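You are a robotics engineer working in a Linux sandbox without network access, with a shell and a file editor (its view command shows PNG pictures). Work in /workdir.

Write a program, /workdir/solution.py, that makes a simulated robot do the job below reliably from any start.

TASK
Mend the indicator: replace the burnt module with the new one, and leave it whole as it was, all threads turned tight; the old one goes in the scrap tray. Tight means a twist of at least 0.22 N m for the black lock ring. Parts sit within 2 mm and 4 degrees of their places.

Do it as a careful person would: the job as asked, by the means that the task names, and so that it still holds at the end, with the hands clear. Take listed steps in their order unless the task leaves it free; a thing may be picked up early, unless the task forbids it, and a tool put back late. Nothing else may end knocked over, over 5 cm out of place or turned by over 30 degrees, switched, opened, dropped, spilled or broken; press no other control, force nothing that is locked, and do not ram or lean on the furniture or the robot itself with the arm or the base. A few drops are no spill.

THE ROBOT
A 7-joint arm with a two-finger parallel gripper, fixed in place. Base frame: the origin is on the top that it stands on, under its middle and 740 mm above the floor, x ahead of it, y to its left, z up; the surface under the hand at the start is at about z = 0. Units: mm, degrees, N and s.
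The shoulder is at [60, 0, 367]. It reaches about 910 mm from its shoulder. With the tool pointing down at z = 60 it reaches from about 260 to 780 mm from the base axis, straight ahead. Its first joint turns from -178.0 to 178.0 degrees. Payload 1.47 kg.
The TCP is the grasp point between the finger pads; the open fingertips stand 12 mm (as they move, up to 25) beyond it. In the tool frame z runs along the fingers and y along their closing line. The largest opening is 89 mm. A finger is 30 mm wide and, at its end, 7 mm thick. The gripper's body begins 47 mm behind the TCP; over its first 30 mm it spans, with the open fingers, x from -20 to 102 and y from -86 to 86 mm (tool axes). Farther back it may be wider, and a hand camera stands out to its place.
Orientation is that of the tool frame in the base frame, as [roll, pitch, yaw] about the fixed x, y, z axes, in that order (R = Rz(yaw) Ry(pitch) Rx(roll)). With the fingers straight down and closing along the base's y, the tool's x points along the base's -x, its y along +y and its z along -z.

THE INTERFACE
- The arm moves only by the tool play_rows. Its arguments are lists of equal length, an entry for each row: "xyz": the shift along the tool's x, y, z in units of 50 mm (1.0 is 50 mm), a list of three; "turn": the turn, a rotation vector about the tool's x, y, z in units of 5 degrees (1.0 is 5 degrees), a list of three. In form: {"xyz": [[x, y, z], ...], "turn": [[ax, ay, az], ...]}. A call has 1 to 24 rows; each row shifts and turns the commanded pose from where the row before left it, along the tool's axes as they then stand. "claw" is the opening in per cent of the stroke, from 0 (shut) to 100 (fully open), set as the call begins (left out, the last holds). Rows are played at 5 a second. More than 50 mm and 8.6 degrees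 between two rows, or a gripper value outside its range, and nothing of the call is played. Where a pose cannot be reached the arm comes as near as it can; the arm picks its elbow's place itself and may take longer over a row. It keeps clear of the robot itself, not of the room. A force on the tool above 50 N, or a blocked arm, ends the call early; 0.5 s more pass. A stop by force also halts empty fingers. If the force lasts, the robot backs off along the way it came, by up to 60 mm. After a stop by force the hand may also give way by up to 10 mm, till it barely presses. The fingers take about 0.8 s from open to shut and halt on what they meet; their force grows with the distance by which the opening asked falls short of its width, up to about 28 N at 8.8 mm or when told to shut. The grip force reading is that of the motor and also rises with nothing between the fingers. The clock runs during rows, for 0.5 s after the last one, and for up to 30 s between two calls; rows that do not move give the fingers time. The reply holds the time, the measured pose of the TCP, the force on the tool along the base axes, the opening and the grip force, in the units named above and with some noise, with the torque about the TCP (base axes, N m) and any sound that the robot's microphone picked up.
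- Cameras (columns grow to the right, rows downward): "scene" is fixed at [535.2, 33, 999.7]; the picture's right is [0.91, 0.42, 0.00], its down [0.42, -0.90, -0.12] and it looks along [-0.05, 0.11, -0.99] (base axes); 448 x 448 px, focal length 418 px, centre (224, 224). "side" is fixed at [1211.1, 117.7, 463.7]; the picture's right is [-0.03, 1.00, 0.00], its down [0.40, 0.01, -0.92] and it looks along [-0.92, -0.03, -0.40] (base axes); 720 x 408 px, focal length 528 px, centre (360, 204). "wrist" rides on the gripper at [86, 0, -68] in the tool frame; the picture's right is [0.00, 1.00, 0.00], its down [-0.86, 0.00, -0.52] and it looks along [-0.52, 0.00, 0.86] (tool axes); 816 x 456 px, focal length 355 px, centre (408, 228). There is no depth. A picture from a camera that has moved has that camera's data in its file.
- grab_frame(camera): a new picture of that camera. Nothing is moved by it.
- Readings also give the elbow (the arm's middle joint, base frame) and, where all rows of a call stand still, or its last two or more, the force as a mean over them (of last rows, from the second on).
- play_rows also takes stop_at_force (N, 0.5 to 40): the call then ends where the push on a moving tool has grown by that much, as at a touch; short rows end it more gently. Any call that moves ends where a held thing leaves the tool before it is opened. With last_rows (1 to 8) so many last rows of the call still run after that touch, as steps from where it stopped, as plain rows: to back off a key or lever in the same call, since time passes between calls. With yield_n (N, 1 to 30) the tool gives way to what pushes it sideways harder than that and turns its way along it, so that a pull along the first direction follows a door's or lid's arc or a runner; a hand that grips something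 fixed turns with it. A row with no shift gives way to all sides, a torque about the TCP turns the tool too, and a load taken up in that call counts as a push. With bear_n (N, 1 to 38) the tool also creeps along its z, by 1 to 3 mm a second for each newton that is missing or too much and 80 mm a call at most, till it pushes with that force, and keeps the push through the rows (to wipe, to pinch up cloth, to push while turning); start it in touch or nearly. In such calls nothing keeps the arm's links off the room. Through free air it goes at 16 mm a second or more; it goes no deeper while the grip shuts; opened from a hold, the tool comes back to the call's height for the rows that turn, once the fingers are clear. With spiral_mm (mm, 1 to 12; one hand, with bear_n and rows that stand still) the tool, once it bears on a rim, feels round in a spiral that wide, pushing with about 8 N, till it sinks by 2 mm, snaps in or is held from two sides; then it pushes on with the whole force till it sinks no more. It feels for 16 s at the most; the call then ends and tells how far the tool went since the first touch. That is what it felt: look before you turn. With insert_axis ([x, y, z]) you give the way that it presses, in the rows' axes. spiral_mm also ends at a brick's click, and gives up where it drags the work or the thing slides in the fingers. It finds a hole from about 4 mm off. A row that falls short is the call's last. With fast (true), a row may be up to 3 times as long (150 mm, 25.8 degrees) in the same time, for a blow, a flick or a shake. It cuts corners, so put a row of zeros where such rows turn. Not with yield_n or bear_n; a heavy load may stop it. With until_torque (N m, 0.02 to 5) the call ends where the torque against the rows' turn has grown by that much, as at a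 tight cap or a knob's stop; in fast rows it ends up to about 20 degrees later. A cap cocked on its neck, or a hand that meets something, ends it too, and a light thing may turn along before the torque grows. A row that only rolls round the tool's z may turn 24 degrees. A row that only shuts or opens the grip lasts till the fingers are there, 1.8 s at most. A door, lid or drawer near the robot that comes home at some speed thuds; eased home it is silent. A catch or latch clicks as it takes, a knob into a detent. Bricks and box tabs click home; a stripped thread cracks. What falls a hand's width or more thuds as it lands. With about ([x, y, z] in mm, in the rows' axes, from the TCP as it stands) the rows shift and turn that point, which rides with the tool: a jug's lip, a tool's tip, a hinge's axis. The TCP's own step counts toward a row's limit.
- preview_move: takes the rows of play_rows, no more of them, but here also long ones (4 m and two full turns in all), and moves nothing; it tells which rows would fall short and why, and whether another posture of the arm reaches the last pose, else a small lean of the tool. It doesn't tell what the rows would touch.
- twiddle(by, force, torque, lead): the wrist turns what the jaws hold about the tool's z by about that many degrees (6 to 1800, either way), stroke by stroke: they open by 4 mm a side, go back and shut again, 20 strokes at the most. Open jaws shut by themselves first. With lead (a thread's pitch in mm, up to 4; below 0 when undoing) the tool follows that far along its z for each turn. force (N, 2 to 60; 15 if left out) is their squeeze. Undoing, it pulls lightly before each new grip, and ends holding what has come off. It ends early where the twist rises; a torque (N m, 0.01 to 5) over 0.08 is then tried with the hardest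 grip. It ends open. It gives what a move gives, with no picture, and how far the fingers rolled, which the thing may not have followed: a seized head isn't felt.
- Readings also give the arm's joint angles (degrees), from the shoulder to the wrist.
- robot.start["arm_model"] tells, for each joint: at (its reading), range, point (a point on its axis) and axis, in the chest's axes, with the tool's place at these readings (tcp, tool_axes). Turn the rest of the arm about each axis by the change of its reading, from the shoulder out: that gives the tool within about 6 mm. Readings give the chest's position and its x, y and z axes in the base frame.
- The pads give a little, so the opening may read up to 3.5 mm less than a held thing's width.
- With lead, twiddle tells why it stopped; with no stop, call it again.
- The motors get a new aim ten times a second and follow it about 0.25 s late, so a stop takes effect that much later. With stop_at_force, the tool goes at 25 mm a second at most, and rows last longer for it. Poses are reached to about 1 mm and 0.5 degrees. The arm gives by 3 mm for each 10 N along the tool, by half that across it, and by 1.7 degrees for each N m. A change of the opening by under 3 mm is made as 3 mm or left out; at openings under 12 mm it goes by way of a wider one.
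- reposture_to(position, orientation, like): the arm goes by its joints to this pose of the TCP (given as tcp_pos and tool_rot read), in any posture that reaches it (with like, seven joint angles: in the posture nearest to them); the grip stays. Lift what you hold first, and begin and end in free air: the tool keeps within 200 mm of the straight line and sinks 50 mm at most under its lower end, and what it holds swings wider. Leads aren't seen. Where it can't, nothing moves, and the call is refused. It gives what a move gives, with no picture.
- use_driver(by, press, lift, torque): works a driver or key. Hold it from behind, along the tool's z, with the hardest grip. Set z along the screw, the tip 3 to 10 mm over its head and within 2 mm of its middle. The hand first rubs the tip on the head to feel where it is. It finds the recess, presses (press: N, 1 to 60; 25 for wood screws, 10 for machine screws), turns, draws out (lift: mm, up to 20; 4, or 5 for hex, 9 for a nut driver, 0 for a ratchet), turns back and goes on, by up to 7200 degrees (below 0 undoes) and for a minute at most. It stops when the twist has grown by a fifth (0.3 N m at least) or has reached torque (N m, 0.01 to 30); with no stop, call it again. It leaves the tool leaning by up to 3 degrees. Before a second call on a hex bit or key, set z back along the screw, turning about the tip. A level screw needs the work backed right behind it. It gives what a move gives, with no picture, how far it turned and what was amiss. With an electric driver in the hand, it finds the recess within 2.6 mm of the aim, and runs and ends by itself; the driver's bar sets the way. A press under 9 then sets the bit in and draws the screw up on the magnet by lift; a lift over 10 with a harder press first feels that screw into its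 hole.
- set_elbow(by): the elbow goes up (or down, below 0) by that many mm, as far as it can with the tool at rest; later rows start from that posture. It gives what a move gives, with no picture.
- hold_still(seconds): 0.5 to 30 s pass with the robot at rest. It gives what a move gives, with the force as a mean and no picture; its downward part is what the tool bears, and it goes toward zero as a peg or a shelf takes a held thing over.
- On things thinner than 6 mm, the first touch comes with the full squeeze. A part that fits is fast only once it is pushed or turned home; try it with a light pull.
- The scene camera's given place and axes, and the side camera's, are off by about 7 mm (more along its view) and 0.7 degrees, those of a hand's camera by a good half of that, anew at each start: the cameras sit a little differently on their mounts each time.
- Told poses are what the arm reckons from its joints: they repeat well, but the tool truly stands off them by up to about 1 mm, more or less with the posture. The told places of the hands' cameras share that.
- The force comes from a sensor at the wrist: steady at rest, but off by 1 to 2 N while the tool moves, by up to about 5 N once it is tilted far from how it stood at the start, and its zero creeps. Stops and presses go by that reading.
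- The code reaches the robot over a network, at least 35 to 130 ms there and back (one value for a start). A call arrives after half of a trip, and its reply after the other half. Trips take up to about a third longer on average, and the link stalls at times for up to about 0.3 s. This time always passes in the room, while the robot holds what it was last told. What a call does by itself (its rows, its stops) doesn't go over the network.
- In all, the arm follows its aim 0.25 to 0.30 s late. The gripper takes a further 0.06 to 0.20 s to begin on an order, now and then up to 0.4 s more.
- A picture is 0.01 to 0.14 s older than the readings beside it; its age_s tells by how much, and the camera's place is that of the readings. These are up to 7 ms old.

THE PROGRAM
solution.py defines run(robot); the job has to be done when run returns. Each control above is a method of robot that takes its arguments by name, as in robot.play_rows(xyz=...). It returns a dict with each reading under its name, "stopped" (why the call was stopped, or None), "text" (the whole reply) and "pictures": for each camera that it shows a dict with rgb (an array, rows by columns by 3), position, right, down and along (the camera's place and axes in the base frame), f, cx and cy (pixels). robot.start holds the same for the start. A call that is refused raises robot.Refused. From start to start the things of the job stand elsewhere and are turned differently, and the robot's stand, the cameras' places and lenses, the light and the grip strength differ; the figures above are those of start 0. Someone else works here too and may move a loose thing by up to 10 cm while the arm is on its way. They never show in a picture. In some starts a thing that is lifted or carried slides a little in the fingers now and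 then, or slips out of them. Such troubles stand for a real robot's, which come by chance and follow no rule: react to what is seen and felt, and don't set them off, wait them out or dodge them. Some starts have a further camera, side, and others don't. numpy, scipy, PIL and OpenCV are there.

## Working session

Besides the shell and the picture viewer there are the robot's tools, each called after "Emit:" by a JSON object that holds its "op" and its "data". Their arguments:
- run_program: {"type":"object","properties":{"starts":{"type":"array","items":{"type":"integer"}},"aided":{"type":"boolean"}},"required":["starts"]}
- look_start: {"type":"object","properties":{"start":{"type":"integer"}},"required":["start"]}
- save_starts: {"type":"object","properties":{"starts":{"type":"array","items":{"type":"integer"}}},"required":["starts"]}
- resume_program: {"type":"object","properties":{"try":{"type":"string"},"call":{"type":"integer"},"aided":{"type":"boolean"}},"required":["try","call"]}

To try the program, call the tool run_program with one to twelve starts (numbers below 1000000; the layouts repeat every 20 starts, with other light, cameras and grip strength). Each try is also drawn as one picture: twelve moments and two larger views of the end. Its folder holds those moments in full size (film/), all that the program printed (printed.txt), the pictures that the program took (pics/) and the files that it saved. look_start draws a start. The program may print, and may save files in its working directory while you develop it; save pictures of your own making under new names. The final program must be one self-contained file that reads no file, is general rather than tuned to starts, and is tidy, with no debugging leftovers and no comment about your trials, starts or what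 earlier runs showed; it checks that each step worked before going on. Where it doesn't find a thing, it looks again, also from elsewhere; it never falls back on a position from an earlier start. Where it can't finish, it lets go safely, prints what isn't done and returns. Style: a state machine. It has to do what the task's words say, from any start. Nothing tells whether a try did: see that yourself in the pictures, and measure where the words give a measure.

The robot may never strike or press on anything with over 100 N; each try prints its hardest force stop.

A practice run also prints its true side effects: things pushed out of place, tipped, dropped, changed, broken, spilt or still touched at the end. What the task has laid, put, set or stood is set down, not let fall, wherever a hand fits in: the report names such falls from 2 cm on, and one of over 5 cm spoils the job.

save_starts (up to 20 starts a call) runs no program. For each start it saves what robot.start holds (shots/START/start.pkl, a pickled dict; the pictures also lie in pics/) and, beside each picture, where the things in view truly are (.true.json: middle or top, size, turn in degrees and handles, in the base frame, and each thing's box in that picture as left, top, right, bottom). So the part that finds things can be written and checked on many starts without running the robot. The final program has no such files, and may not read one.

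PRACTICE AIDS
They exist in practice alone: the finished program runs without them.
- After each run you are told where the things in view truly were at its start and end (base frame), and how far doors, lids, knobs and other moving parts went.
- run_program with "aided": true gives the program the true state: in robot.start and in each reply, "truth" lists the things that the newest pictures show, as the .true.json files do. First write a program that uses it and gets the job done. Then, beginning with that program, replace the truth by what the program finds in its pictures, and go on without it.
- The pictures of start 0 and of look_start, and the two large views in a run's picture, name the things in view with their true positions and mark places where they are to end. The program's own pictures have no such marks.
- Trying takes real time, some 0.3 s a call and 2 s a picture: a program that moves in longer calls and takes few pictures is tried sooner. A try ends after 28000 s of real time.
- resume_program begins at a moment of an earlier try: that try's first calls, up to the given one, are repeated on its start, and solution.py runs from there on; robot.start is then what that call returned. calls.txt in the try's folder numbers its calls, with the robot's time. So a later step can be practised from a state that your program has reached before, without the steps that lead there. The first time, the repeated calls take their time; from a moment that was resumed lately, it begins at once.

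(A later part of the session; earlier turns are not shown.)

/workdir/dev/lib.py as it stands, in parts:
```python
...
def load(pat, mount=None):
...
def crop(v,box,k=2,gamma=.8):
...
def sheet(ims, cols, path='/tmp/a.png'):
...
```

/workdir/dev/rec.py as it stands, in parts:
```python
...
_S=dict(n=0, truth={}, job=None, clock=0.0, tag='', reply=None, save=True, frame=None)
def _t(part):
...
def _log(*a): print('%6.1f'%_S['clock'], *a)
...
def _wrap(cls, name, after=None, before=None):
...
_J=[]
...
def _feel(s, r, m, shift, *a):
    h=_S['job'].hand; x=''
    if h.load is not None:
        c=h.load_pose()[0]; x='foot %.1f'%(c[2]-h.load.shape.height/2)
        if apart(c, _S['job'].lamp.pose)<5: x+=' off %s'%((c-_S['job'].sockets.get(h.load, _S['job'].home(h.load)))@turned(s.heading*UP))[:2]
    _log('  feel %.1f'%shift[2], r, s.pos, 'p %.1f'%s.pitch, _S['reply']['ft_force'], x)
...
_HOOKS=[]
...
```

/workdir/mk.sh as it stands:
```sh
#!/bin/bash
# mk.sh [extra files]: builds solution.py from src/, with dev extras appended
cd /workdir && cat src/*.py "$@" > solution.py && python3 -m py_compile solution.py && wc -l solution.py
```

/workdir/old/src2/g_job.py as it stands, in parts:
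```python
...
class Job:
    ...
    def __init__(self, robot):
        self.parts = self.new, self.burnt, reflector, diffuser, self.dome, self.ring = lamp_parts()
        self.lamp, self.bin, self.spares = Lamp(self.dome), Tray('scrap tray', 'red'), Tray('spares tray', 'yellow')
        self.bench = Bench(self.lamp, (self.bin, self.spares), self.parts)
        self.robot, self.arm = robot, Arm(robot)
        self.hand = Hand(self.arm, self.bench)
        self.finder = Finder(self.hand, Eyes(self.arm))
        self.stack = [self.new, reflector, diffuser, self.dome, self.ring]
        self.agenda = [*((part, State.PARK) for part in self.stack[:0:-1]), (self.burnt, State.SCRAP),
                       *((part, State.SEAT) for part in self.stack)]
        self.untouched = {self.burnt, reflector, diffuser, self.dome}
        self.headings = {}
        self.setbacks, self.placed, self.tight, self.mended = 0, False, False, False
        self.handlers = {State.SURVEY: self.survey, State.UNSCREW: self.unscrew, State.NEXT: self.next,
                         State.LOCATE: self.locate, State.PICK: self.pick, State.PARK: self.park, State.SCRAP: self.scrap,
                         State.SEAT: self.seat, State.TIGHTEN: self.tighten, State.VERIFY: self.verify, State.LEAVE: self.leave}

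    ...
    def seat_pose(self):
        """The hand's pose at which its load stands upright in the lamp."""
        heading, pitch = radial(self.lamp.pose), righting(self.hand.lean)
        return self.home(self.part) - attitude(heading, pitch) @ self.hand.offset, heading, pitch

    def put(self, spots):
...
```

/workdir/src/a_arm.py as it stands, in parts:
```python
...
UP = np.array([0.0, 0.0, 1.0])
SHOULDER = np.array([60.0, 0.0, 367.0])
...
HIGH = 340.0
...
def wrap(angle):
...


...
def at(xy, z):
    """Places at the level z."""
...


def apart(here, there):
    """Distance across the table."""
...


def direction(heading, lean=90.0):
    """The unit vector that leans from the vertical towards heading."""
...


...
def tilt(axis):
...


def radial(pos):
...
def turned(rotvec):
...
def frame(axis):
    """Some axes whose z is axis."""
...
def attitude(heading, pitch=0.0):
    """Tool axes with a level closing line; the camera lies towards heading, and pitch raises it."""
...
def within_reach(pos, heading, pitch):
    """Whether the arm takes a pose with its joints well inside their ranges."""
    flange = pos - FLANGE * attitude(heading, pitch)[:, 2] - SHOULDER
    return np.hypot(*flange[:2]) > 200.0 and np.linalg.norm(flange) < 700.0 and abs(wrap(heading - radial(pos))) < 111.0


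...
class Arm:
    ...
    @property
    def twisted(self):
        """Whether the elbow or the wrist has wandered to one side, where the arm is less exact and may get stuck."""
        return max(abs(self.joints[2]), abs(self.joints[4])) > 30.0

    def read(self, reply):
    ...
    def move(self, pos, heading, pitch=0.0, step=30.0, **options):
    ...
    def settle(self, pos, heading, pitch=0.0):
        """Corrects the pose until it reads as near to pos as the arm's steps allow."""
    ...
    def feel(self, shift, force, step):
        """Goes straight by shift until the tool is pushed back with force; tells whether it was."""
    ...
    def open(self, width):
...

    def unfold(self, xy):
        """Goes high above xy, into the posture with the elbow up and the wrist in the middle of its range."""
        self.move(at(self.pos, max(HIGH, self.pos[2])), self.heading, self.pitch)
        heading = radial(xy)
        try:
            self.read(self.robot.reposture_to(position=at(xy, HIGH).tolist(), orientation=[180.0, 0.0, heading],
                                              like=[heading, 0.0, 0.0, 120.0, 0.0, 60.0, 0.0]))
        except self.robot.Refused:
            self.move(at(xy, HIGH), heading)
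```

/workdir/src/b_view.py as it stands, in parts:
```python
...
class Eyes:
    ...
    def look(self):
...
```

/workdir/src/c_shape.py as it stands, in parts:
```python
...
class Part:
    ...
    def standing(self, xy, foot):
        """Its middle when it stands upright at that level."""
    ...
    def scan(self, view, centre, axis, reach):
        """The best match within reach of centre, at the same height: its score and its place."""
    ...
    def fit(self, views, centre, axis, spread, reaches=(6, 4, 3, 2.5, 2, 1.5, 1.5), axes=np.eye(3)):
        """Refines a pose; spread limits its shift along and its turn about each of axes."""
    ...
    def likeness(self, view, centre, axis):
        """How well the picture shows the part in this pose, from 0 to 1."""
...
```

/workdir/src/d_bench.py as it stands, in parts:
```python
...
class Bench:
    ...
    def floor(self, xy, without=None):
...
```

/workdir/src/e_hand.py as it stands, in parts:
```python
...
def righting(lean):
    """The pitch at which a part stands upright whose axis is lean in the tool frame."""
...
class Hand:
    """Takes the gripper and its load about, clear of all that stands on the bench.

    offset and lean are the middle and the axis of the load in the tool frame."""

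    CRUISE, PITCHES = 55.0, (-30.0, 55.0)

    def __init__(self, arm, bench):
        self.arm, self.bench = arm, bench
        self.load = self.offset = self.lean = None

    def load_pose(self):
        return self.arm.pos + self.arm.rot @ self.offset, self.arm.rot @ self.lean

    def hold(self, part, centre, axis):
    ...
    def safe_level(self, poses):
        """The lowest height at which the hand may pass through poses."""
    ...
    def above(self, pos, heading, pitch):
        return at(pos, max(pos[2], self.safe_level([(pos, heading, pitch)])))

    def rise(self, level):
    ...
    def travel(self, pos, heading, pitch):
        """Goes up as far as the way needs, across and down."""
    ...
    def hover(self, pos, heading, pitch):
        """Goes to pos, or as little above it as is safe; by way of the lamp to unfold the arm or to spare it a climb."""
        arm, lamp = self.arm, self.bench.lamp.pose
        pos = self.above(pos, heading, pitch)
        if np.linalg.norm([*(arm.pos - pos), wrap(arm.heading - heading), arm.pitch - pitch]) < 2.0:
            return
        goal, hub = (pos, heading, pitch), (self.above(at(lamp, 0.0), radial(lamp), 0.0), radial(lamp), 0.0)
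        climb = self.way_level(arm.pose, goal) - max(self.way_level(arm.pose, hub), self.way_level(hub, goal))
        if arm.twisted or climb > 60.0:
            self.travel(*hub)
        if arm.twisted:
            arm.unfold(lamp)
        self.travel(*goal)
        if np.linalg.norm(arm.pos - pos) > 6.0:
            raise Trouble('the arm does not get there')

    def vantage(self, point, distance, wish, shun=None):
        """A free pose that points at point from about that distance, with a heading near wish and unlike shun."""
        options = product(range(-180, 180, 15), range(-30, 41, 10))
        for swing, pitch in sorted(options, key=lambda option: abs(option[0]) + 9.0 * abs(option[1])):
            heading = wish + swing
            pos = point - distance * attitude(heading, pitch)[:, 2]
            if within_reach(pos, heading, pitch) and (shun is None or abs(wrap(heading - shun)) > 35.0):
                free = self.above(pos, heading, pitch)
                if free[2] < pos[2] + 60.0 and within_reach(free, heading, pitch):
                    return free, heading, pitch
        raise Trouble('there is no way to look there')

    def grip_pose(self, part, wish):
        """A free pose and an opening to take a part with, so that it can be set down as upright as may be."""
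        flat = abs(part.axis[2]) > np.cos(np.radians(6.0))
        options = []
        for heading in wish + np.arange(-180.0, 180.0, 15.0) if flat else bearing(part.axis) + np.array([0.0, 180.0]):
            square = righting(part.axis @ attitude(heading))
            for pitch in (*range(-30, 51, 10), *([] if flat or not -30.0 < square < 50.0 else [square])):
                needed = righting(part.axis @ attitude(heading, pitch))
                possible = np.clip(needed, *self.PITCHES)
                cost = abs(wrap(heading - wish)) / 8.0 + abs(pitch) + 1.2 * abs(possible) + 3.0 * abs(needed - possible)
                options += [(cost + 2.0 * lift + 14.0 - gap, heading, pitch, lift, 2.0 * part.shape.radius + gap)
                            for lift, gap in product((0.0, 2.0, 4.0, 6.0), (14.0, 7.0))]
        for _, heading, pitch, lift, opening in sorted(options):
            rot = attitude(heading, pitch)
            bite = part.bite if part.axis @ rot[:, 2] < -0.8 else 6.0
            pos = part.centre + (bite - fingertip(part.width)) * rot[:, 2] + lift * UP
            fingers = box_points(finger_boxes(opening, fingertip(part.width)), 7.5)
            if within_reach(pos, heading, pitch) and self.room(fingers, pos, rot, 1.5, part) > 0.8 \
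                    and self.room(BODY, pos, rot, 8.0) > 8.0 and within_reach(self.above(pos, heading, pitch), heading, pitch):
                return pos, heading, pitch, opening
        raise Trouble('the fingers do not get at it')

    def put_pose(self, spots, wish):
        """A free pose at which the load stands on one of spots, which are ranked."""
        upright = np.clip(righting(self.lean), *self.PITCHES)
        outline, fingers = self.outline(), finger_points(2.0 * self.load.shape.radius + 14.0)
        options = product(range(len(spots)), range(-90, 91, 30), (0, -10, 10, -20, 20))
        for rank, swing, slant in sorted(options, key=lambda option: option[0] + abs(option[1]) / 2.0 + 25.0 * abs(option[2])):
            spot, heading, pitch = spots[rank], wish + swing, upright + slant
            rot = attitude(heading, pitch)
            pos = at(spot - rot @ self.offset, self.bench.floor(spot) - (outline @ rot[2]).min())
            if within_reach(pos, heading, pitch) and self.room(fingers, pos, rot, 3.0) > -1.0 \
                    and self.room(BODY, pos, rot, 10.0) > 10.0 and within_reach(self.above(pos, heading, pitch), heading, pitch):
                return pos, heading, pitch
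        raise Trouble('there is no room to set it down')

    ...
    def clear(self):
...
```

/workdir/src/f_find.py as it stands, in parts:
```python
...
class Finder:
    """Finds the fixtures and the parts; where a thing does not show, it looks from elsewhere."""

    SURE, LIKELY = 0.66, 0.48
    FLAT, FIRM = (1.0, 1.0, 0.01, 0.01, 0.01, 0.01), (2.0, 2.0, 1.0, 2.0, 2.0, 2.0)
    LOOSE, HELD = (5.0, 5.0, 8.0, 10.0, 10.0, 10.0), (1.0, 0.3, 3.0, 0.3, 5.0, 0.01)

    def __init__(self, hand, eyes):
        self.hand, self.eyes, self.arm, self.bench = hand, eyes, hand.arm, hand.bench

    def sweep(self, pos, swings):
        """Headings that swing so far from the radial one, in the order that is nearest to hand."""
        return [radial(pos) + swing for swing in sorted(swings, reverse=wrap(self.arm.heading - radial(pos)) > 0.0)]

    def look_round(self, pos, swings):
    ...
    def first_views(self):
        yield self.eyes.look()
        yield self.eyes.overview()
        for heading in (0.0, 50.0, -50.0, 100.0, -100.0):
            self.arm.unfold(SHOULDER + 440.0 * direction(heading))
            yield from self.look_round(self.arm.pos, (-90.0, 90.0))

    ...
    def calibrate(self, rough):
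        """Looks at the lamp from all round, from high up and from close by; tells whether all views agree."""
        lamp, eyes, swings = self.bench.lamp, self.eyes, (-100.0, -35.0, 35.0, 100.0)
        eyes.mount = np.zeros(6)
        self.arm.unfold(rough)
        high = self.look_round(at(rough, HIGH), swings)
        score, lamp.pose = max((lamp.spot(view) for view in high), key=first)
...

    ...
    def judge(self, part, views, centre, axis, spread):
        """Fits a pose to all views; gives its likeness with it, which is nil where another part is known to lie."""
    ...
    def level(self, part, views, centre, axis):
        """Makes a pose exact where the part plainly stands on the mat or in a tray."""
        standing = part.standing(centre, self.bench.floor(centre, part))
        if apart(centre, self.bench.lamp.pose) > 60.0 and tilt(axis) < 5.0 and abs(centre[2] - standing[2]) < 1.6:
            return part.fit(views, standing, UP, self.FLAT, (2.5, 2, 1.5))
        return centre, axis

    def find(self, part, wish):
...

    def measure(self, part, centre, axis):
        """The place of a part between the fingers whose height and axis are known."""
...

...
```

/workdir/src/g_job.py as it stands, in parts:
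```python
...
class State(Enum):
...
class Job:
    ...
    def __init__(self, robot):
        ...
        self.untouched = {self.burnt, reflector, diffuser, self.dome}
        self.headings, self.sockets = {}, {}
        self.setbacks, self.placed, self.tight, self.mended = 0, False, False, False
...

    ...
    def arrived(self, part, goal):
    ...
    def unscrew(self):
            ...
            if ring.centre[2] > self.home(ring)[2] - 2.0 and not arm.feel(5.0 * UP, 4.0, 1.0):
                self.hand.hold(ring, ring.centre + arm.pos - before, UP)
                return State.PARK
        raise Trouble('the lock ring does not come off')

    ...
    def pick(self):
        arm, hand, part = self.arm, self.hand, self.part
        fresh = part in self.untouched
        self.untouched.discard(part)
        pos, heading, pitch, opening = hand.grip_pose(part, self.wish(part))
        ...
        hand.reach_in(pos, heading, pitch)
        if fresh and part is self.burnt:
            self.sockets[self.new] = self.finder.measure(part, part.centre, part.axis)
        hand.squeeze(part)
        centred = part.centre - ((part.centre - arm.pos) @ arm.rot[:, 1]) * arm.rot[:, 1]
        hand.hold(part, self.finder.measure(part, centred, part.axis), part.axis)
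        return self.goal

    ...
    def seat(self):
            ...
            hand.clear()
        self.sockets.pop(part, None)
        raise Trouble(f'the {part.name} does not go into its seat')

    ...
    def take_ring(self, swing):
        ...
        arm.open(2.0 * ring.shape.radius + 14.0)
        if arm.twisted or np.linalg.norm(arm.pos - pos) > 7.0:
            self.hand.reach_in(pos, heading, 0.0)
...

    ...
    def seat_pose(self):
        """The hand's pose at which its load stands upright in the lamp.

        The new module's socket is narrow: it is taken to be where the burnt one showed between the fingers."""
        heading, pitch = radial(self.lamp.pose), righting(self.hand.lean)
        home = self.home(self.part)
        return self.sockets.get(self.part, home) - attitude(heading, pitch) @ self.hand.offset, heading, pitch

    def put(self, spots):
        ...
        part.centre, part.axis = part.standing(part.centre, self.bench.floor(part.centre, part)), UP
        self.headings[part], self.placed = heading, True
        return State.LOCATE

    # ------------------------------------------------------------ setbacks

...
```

```bash
cd /workdir && cat > dev/t7.py <<'E'
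exec(open('/workdir/dev/lib.py').read())
ims=[]
for s,ns in ((26,(25,26,27,28)),(27,(23,24,25,26)),(32,(25,26,27,28)),(20,(27,28,29,30))):
  for n in ns:
    v=load(f'runs/021_start{s}/shot_{n:03d}*.pkl')[0]
    ims.append(crop(v,(340,230,480,360),3,.6))
sheet(ims,4)
E
python3 dev/t7.py; grep -A12 "PICK burnt" runs/021_start2[67]/printed.txt | cut -c20-220
```

```text
inted.txt: 248.0 PICK burntmodule q [  7.  18.  -5. 143.   5.  19.  -4.]
inted.txt- 254.0   feel -16.8 False [549.5 120.7  77.1] p 0.2 [0.2, -0.1, 0.4] 
inted.txt- 258.1   measure burnt module [548.29 120.41  50.7 ] d [-0.65 -0.35  0.  ] tcp [548.5 121.   75.8] h 14.2 p -0.1 w 36.0 #25 T ([550.0, 120.0, 51.0], 'tilt', 0, 'yaw', -180.0)
inted.txt- 260.4   measure burnt module [547.86 120.56  50.7 ] d [-1.08 -0.19  0.  ] tcp [548.3 120.6  75.5] h 14.2 p 0.1 w 21.6 #26 T ([550.0, 120.0, 51.0], 'tilt', 0, 'yaw', -180.0)
inted.txt- 260.4 SCRAP burntmodule q [ 14.  32.  -0. 121.   1.  28.  -1.]
inted.txt- 265.4   tray scrap tray [327.83  28.87   0.41] T [330.0, 30.0, 10.0]
inted.txt- 267.9   load [327.76  28.64  59.16] moved [-0.05 -0.15  2.64] lean 0.1>2.1 w 21.6 #28 T ([330.0, 29.0, 60.0], 'tilt', 0, 'yaw', 174.0)
inted.txt- 273.2   feel -44.9 False [328.3  29.3  45.4] p 1.7 [-0.3, -0.3, 0.2] foot 11.3
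inted.txt- 275.3   feel -14.0 True [327.9  29.3  40.4] p 1.7 [0.0, 0.1, 0.9] foot 6.3
inted.txt- 277.8 LOCATE burntmodule q [ 11.   4.  -4. 170.   4.   5.  -2.]
inted.txt- 287.1   study burnt module like 0.88/0.88 n2 raw [329.43  29.53  11.64] tilt 1.3 -> [329.13  29.29  10.7 ] #30 T ([330.0, 29.0, 11.0], 'tilt', 0, 'yaw', 174.0)
inted.txt- 287.1 LOCATE newmodule q [  9.   4.  -2. 169.   2.   8.  -1.]
inted.txt- 292.9   tray spares tray [732.71   3.39 162.79] T [732.0, 0.0, 10.0]

inted.txt: 245.3 PICK burntmodule q [ 27.  18.   4. 143.  -4.  18.  33.]
inted.txt- 252.1   feel -16.5 False [500.8 120.2  77.8] p -0.3 [-0.2, 0.0, -0.4] 
inted.txt- 254.4   measure burnt module [500.2 119.9  50.7] d [-0.4 -0.2  0. ] tcp [500.7 120.   75.8] h 15.6 p 0.2 w 35.5 #23 T ([500.0, 120.0, 51.0], 'tilt', 0, 'yaw', 180.0)
inted.txt- 257.1   measure burnt module [500.29 119.73  50.7 ] d [-0.31 -0.34  0.  ] tcp [500.7 120.   75.8] h 15.6 p 0.2 w 21.8 #24 T ([500.0, 120.0, 51.0], 'tilt', 0, 'yaw', 180.0)
inted.txt- 257.1 SCRAP burntmodule q [ 11.  26.   4. 131.  -4.  23.   3.]
inted.txt- 262.5   tray scrap tray [280.98  30.5   -0.12] T [280.0, 30.0, 10.0]
inted.txt- 265.3   load [281.    30.09  61.7 ] moved [0. 0. 0.] lean 0.2>0.2 w 21.8 #26 T ([281.0, 30.0, 62.0], 'tilt', 0, 'yaw', 172.0)
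inted.txt- 268.5   feel -44.0 False [281.8  30.6  43.4] p 0.4 [0.2, 0.0, -0.6] foot 11.6
inted.txt- 270.6   feel -14.0 True [281.3  30.5  39.1] p 0.3 [-0.4, -0.4, -0.4] foot 7.3
inted.txt- 273.4 LOCATE burntmodule q [ 22.  -2. -19. 177. -12.   4.   8.]
inted.txt- 292.4   study burnt module like 0.78/0.78 n2 raw [281.36  30.39  10.26] tilt 0.9 -> [281.59  30.22  10.7 ] #28 T ([281.0, 30.0, 11.0], 'tilt', 0, 'yaw', 176.0)
inted.txt- 292.4 LOCATE newmodule q [ 27.  -3. -24. 177. -11.   5.   7.]
inted.txt- 298.6   tray spares tray [693.41  61.96   8.04] T [692.0, 61.0, 10.0]
```

View /tmp/a.png

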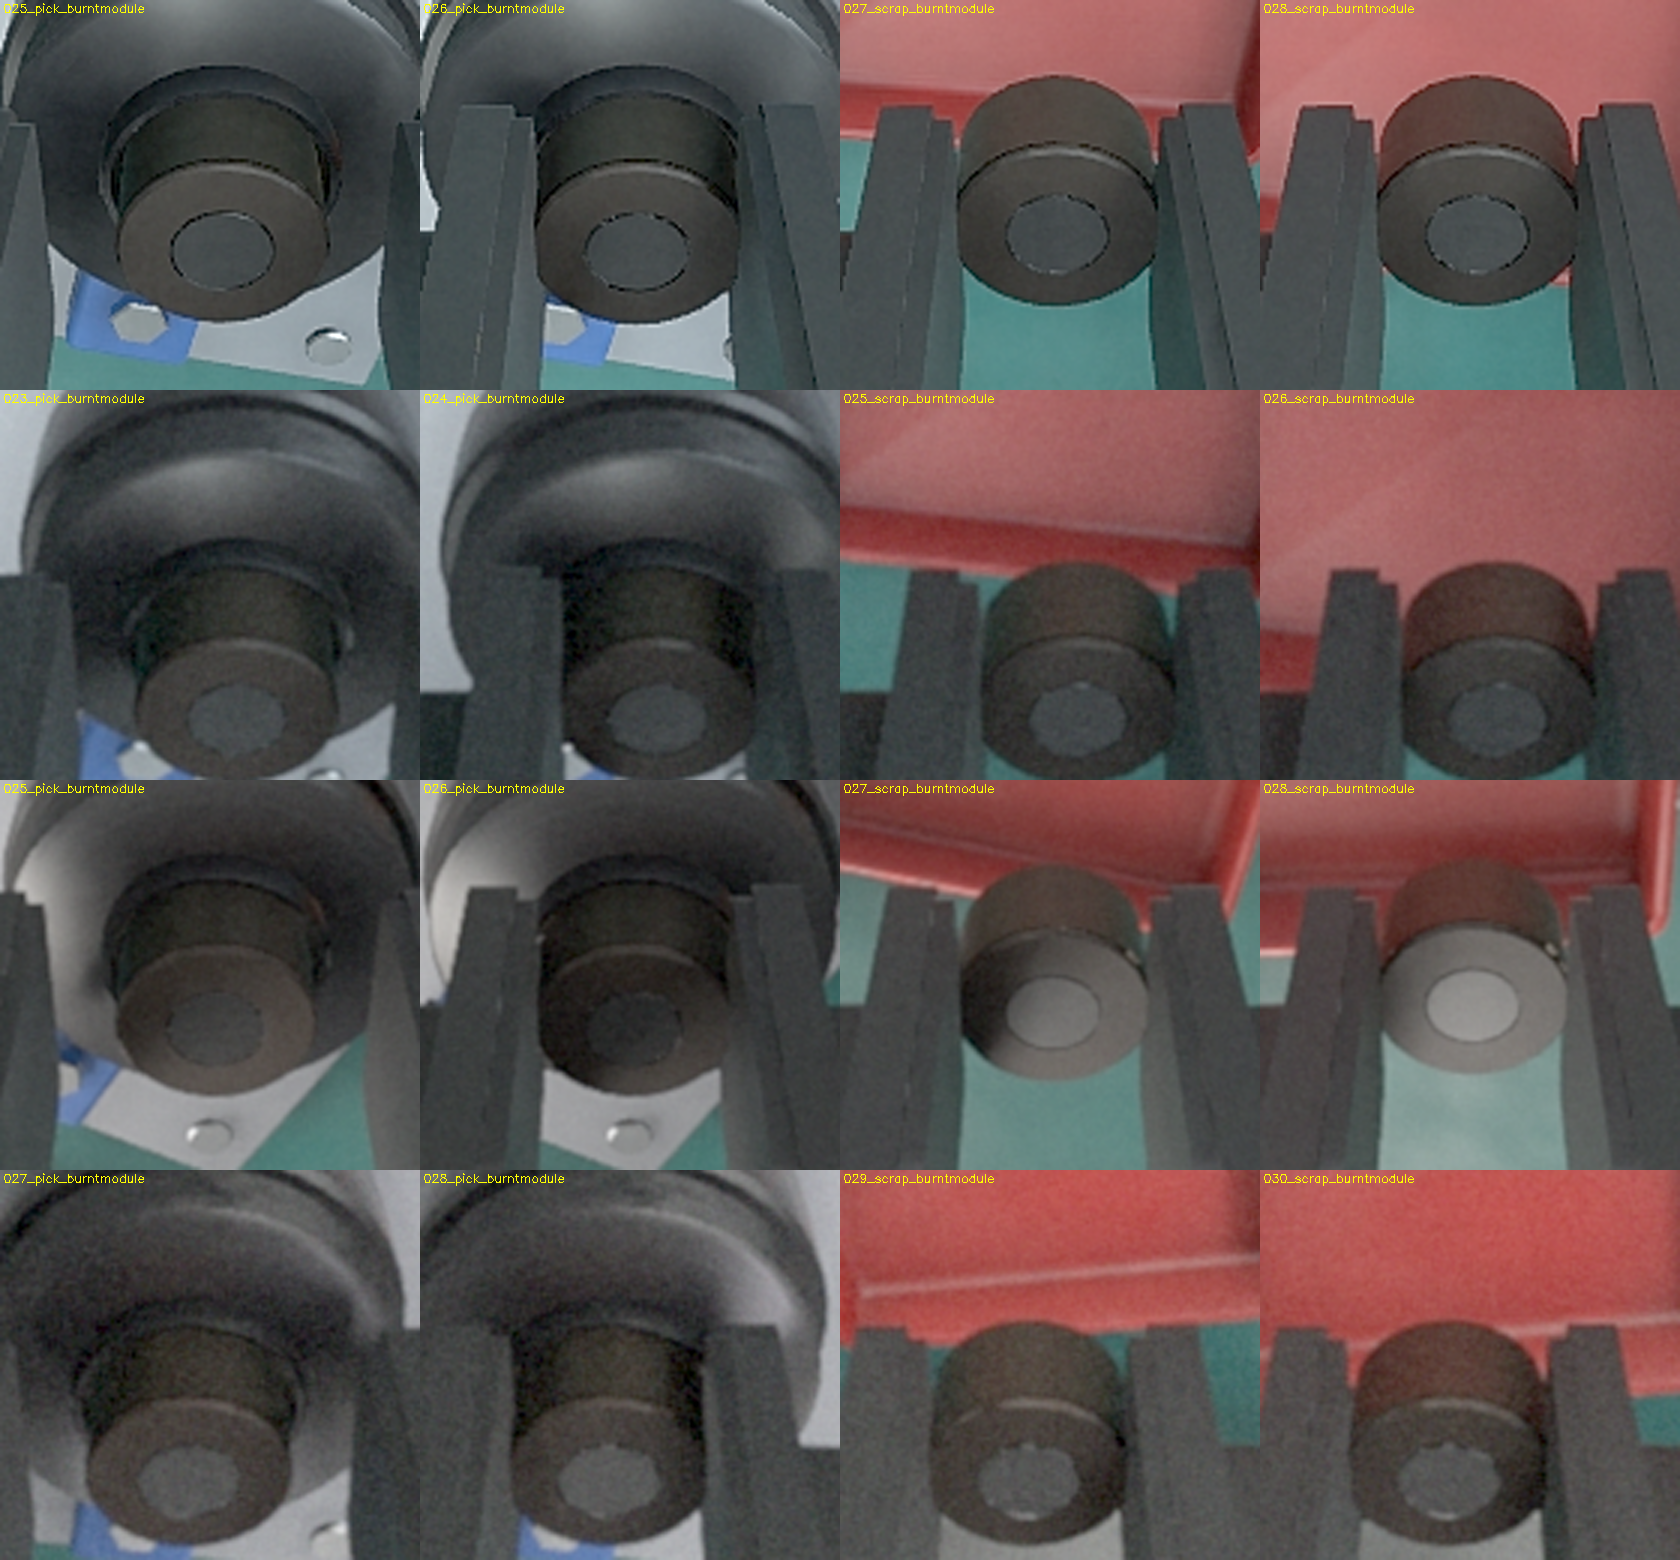

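```bash
cd /workdir && cp -r src old/src3 && python3 - <<'E'
import re
def sub(path, a, b):
    s=open(path).read(); assert s.count(a)==1,(path,a,s.count(a)); open(path,'w').write(s.replace(a,b))
A='src/a_arm.py'; H='src/e_hand.py'; F='src/f_find.py'; G='src/g_job.py'
sub(A,"np.hypot(*flange[:2]) > 200.0","np.hypot(*flange[:2]) > 232.0")
sub(A,'''    def twisted(self):
        """Whether the elbow or the wrist has wandered to one side, where the arm is less exact and may get stuck."""
        return max(abs(self.joints[2]), abs(self.joints[4])) > 30.0
''','''    def skew(self):
        """How far the elbow or the wrist has wandered to one side, where the arm is less exact and may get stuck."""
        return max(abs(self.joints[2]), abs(self.joints[4]))
''')
sub(A,'''    def unfold(self, xy):
        """Goes high above xy, into the posture with the elbow up and the wrist in the middle of its range."""
        self.move(at(self.pos, max(HIGH, self.pos[2])), self.heading, self.pitch)
        heading = radial(xy)
        try:
            self.read(self.robot.reposture_to(position=at(xy, HIGH).tolist(), orientation=[180.0, 0.0, heading],
                                              like=[heading, 0.0, 0.0, 120.0, 0.0, 60.0, 0.0]))
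        except self.robot.Refused:
            self.move(at(xy, HIGH), heading)
''','''    def unfold(self, heading):
        """Goes high up, into the posture with the elbow up and the wrist in the middle of its range."""
        pos = at(SHOULDER + 400.0 * direction(heading), HIGH)
        self.move(at(self.pos, max(HIGH, self.pos[2])), self.heading, self.pitch)
        try:
            self.read(self.robot.reposture_to(position=pos.tolist(), orientation=[180.0, 0.0, heading],
                                              like=[heading, -15.0, 0.0, 130.0, 0.0, 65.0, 0.0]))
        except self.robot.Refused:
            self.move(pos, heading)
''')
sub(H,'''    offset and lean are the middle and the axis of the load in the tool frame."""''',
'''    offset and lean are the middle and the axis of the load in the tool frame; barred lists poses that the arm failed to take."""''')
sub(H,'''        self.load = self.offset = self.lean = None

''','''        self.load = self.offset = self.lean = None
        self.barred = []

''')
sub(H,'''        return at(pos, max(pos[2], self.safe_level([(pos, heading, pitch)])))
''','''        """The lowest place over pos that is safe even if the arm misses it by a little."""
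        return at(pos, max(pos[2], self.safe_level([(pos + 4.0 * direction(way), heading, pitch) for way in (45, 135, 225, 315)])))

    def attainable(self, pos, heading, pitch):
        """Whether the arm can come down to a pose from a safe height."""
        return all(apart(pos, place) > 15.0 or abs(wrap(heading - way)) + abs(pitch - slant) > 12.0 for place, way, slant in self.barred) \\
            and within_reach(self.above(pos, heading, pitch), heading, pitch)
''')
sub(H,'''        if arm.twisted or climb > 60.0:
            self.travel(*hub)
        if arm.twisted:
            arm.unfold(lamp)
        self.travel(*goal)
        if np.linalg.norm(arm.pos - pos) > 6.0:
''','''        if arm.skew > 32.0 or climb > 60.0:
            self.travel(*hub)
        if arm.skew > 28.0:
            arm.unfold(radial(lamp))
        self.travel(*goal)
        if np.linalg.norm(arm.pos - pos) > 6.0:
            self.barred.append(goal)
''')
sub(H,'''                if free[2] < pos[2] + 60.0 and within_reach(free, heading, pitch):''','''                if free[2] < pos[2] + 60.0 and self.attainable(pos, heading, pitch):''')
sub(H,'''> 8.0 and within_reach(self.above(pos, heading, pitch), heading, pitch):''','''> 8.0 and self.attainable(pos, heading, pitch):''')
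sub(H,'''> 10.0 and within_reach(self.above(pos, heading, pitch), heading, pitch):''','''> 10.0 and self.attainable(pos, heading, pitch):''')
sub(F,"self.arm.unfold(SHOULDER + 440.0 * direction(heading))","self.arm.unfold(heading)")
sub(F,"self.arm.unfold(rough)","self.arm.unfold(radial(rough))")
sub(F,'''    FLAT, FIRM = (1.0, 1.0, 0.01, 0.01, 0.01, 0.01), (2.0, 2.0, 1.0, 2.0, 2.0, 2.0)
    LOOSE, HELD = (5.0, 5.0, 8.0, 10.0, 10.0, 10.0), (1.0, 0.3, 3.0, 0.3, 5.0, 0.01)
''','''    FLAT, UPRIGHT = (1.0, 1.0, 0.01, 0.01, 0.01, 0.01), (2.0, 2.0, 2.0, 0.01, 0.01, 0.01)
    FIRM, LOOSE = (2.0, 2.0, 1.0, 2.0, 2.0, 2.0), (5.0, 5.0, 8.0, 10.0, 10.0, 10.0)
    SLID, SWUNG = (0.01, 0.3, 3.0, 0.01, 0.01, 0.01), (1.0, 0.3, 3.0, 0.3, 5.0, 0.01)
''')
sub(F,'''        self.hand, self.eyes, self.arm, self.bench = hand, eyes, hand.arm, hand.bench
''','''        self.hand, self.eyes, self.arm, self.bench = hand, eyes, hand.arm, hand.bench
        self.illusion = 0.0
''')
sub(F,'''        standing = part.standing(centre, self.bench.floor(centre, part))
        if apart(centre, self.bench.lamp.pose) > 60.0 and tilt(axis) < 5.0 and abs(centre[2] - standing[2]) < 1.6:
            return part.fit(views, standing, UP, self.FLAT, (2.5, 2, 1.5))
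        return centre, axis
''','''        floor = self.bench.floor(centre, part)
        if apart(centre, self.bench.lamp.pose) > 60.0 and tilt(axis) < 5.0 and abs(centre[2] - part.standing(centre, floor)[2]) < 2.0:
            return part.standing(part.fit(views, centre, UP, self.UPRIGHT, (3, 2.5, 2, 1.5, 1.5))[0], floor), UP
        return centre, axis
''')
s=open(F).read(); i=s.index('    def measure(')
s=s[:i]+'''    def shows(self, part):
        """Whether one look from where the hand is shows a part where it was put."""
        score, centre, _ = self.judge(part, [self.eyes.look()], part.centre, part.axis, self.FLAT)
        return score > 0.55 and apart(centre, part.centre) < 3.0

    def take_hold(self, part, centre):
        """Notes a gripped part: at centre unless it plainly shows elsewhere. illusion is how much too high it looks there."""
        view, axis = self.eyes.look(), part.axis
        found, _ = part.fit([view], part.scan(view.coarse, centre, axis, 12.0)[1], axis, self.FLAT)
        if apart(found, centre) > 1.8 and part.likeness(view, found, axis) > part.likeness(view, centre, axis) + 0.15:
            centre = found
        self.hand.hold(part, centre, axis)
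        seen, _ = part.fit([view], centre, axis, self.SLID, (4, 3, 2, 1.5, 1.5), attitude(self.arm.heading))
        self.illusion = np.clip(seen[2] - centre[2], -1.2, 1.2)

    def check_load(self):
        """Follows the load if it has slid or swung in the fingers."""
        hand, axes, view = self.hand, attitude(self.arm.heading), self.eyes.look()
        part, (centre, axis) = hand.load, hand.load_pose()
        options = [(part.likeness(view, centre + self.illusion * UP, axis) + 0.05, centre + self.illusion * UP, axis)]
        for sink, swing in product((-3.0, 0.0, 3.0, 6.0, 10.0), (0.0, -8.0, 8.0, -16.0, 16.0)):
            pose = part.fit([view], centre - sink * UP, turned(swing * axes[:, 1]) @ axis, self.SWUNG if swing else self.SLID, axes=axes)
            options.append((part.likeness(view, *pose) - (0.15 if swing else 0.0), *pose))
        _, centre, axis = max(options, key=first)
        hand.hold(part, centre - self.illusion * UP, axis)
'''
open(F,'w').write(s)
sub(G,"self.headings, self.sockets = {}, {}","self.headings = {}")
sub(G,"                self.hand.hold(ring, ring.centre + arm.pos - before, UP)\n","                self.finder.take_hold(ring, ring.centre + arm.pos - before)\n")
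sub(G,'''        fresh = part in self.untouched
''','')
sub(G,'''        if fresh and part is self.burnt:
            self.sockets[self.new] = self.finder.measure(part, part.centre, part.axis)
''','')
sub(G,'''        centred = part.centre - ((part.centre - arm.pos) @ arm.rot[:, 1]) * arm.rot[:, 1]
        hand.hold(part, self.finder.measure(part, centred, part.axis), part.axis)
''','''        self.finder.take_hold(part, part.centre - ((part.centre - arm.pos) @ arm.rot[:, 1]) * arm.rot[:, 1])
''')
sub(G,"        self.sockets.pop(part, None)\n","")
sub(G,"if arm.twisted or np.linalg.norm(arm.pos - pos) > 7.0:","if arm.skew > 50.0 or np.linalg.norm(arm.pos - pos) > 7.0:")
sub(G,'''        """The hand's pose at which its load stands upright in the lamp.

        The new module's socket is narrow: it is taken to be where the burnt one showed between the fingers."""
        heading, pitch = radial(self.lamp.pose), righting(self.hand.lean)
        home = self.home(self.part)
        return self.sockets.get(self.part, home) - attitude(heading, pitch) @ self.hand.offset, heading, pitch
''','''        """The hand's pose at which its load stands upright in the lamp."""
        heading, pitch = radial(self.lamp.pose), righting(self.hand.lean)
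        return self.home(self.part) - attitude(heading, pitch) @ self.hand.offset, heading, pitch
''')
sub(G,'''        self.headings[part], self.placed = heading, True
        return State.LOCATE

    # ----''','''        self.headings[part], self.placed = heading, True
        return State.NEXT if self.arrived(part, self.goal) and self.finder.shows(part) else State.LOCATE

    # ----''')
R='dev/rec.py'
s=open(R).read()
s=re.sub(r"_wrap\(Finder, 'measure'.*\n", """_wrap(Finder, 'take_hold', lambda s, r, m, part, c: _log('  hold', part.name, s.hand.load_pose()[0], 'd', s.hand.load_pose()[0]-c, 'ill %.2f'%s.illusion, 'tcp', s.arm.pos, 'h %.1f p %.1f w %.1f'%(s.arm.heading, s.arm.pitch, s.arm.width), '#%d'%_S['n'], 'T', _t(part)))
_wrap(Finder, 'shows', lambda s, r, m, part: _log('  shows', part.name, r, '%.2f'%_J[-1][0], _J[-1][1]-part.centre, '#%d'%_S['n'], 'T', _t(part)))
""", s)
s=s.replace("_S['job'].sockets.get(h.load, _S['job'].home(h.load))","_S['job'].home(h.load)")
open(R,'w').write(s)
E
cat > dev/x_dome.py <<'E'

def _tr(*names): return [(n[:5], (_S['truth'].get(n) or {}).get('centre'), (_S['truth'].get(n) or {}).get('tilt')) for n in names]
def _hook(j):
    park=j.handlers[State.PARK]
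    def exp():
        if j.part is not j.dome: return park()
        _S['save']=False
        arm, hand, part=j.arm, j.hand, j.part
        rng=np.random.default_rng(int(abs(j.lamp.pose[0]*1000)))
        hand.clear()
        for trial in range(16):
            a=rng.uniform(0,360); r=[0,1.0,1.5,2.0,1.5,2.5,1.2,1.8][trial%8]; dp=[0,0,0,0,2.5,0,-2.5,0][trial%8]
            aim, heading, pitch=j.seat_pose(); pitch+=dp
            aim=j.home(part)-attitude(heading,pitch)@hand.offset
            arm.settle(aim+r*direction(a+heading)+37*UP, heading, pitch)
            _log('TRIAL', trial, 'r', r, 'a %.0f'%a, 'dp', dp)
            arm.feel(-41*UP, 3.0, 1.0)
            for f in (6.0, 10.0, 15.0):
                h=arm.pos[2]-aim[2]
                if h<1.5 or h>29.5: break
                _log('   push', f); arm.feel(-(h+4)*UP, f, 1.0)
            hand.clear(); j.finder.check_load()
            _log('   truth', _tr('amber dome','white diffuser','reflector cup'))
            for k in range(3):
                if 'white diffuser' in _S['truth']: break
                _log('   LIFTED; centred push')
                aim, heading, pitch=j.seat_pose()
                arm.settle(aim+37*UP, heading, pitch)
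                for f in (3.0, 10.0, 20.0):
                    h=arm.pos[2]-aim[2]
                    if h<1.5: break
                    _log('   push', f); arm.feel(-(h+4)*UP, f, 1.0)
                hand.clear(); j.finder.check_load()
                _log('   truth', _tr('amber dome','white diffuser','reflector cup'))
            if 'white diffuser' not in _S['truth']: break
        return State.END
    j.handlers[State.PARK]=exp
_HOOKS.append(_hook)
E
./mk.sh dev/rec.py dev/x_dome.py
```

```text
1535 solution.py
```

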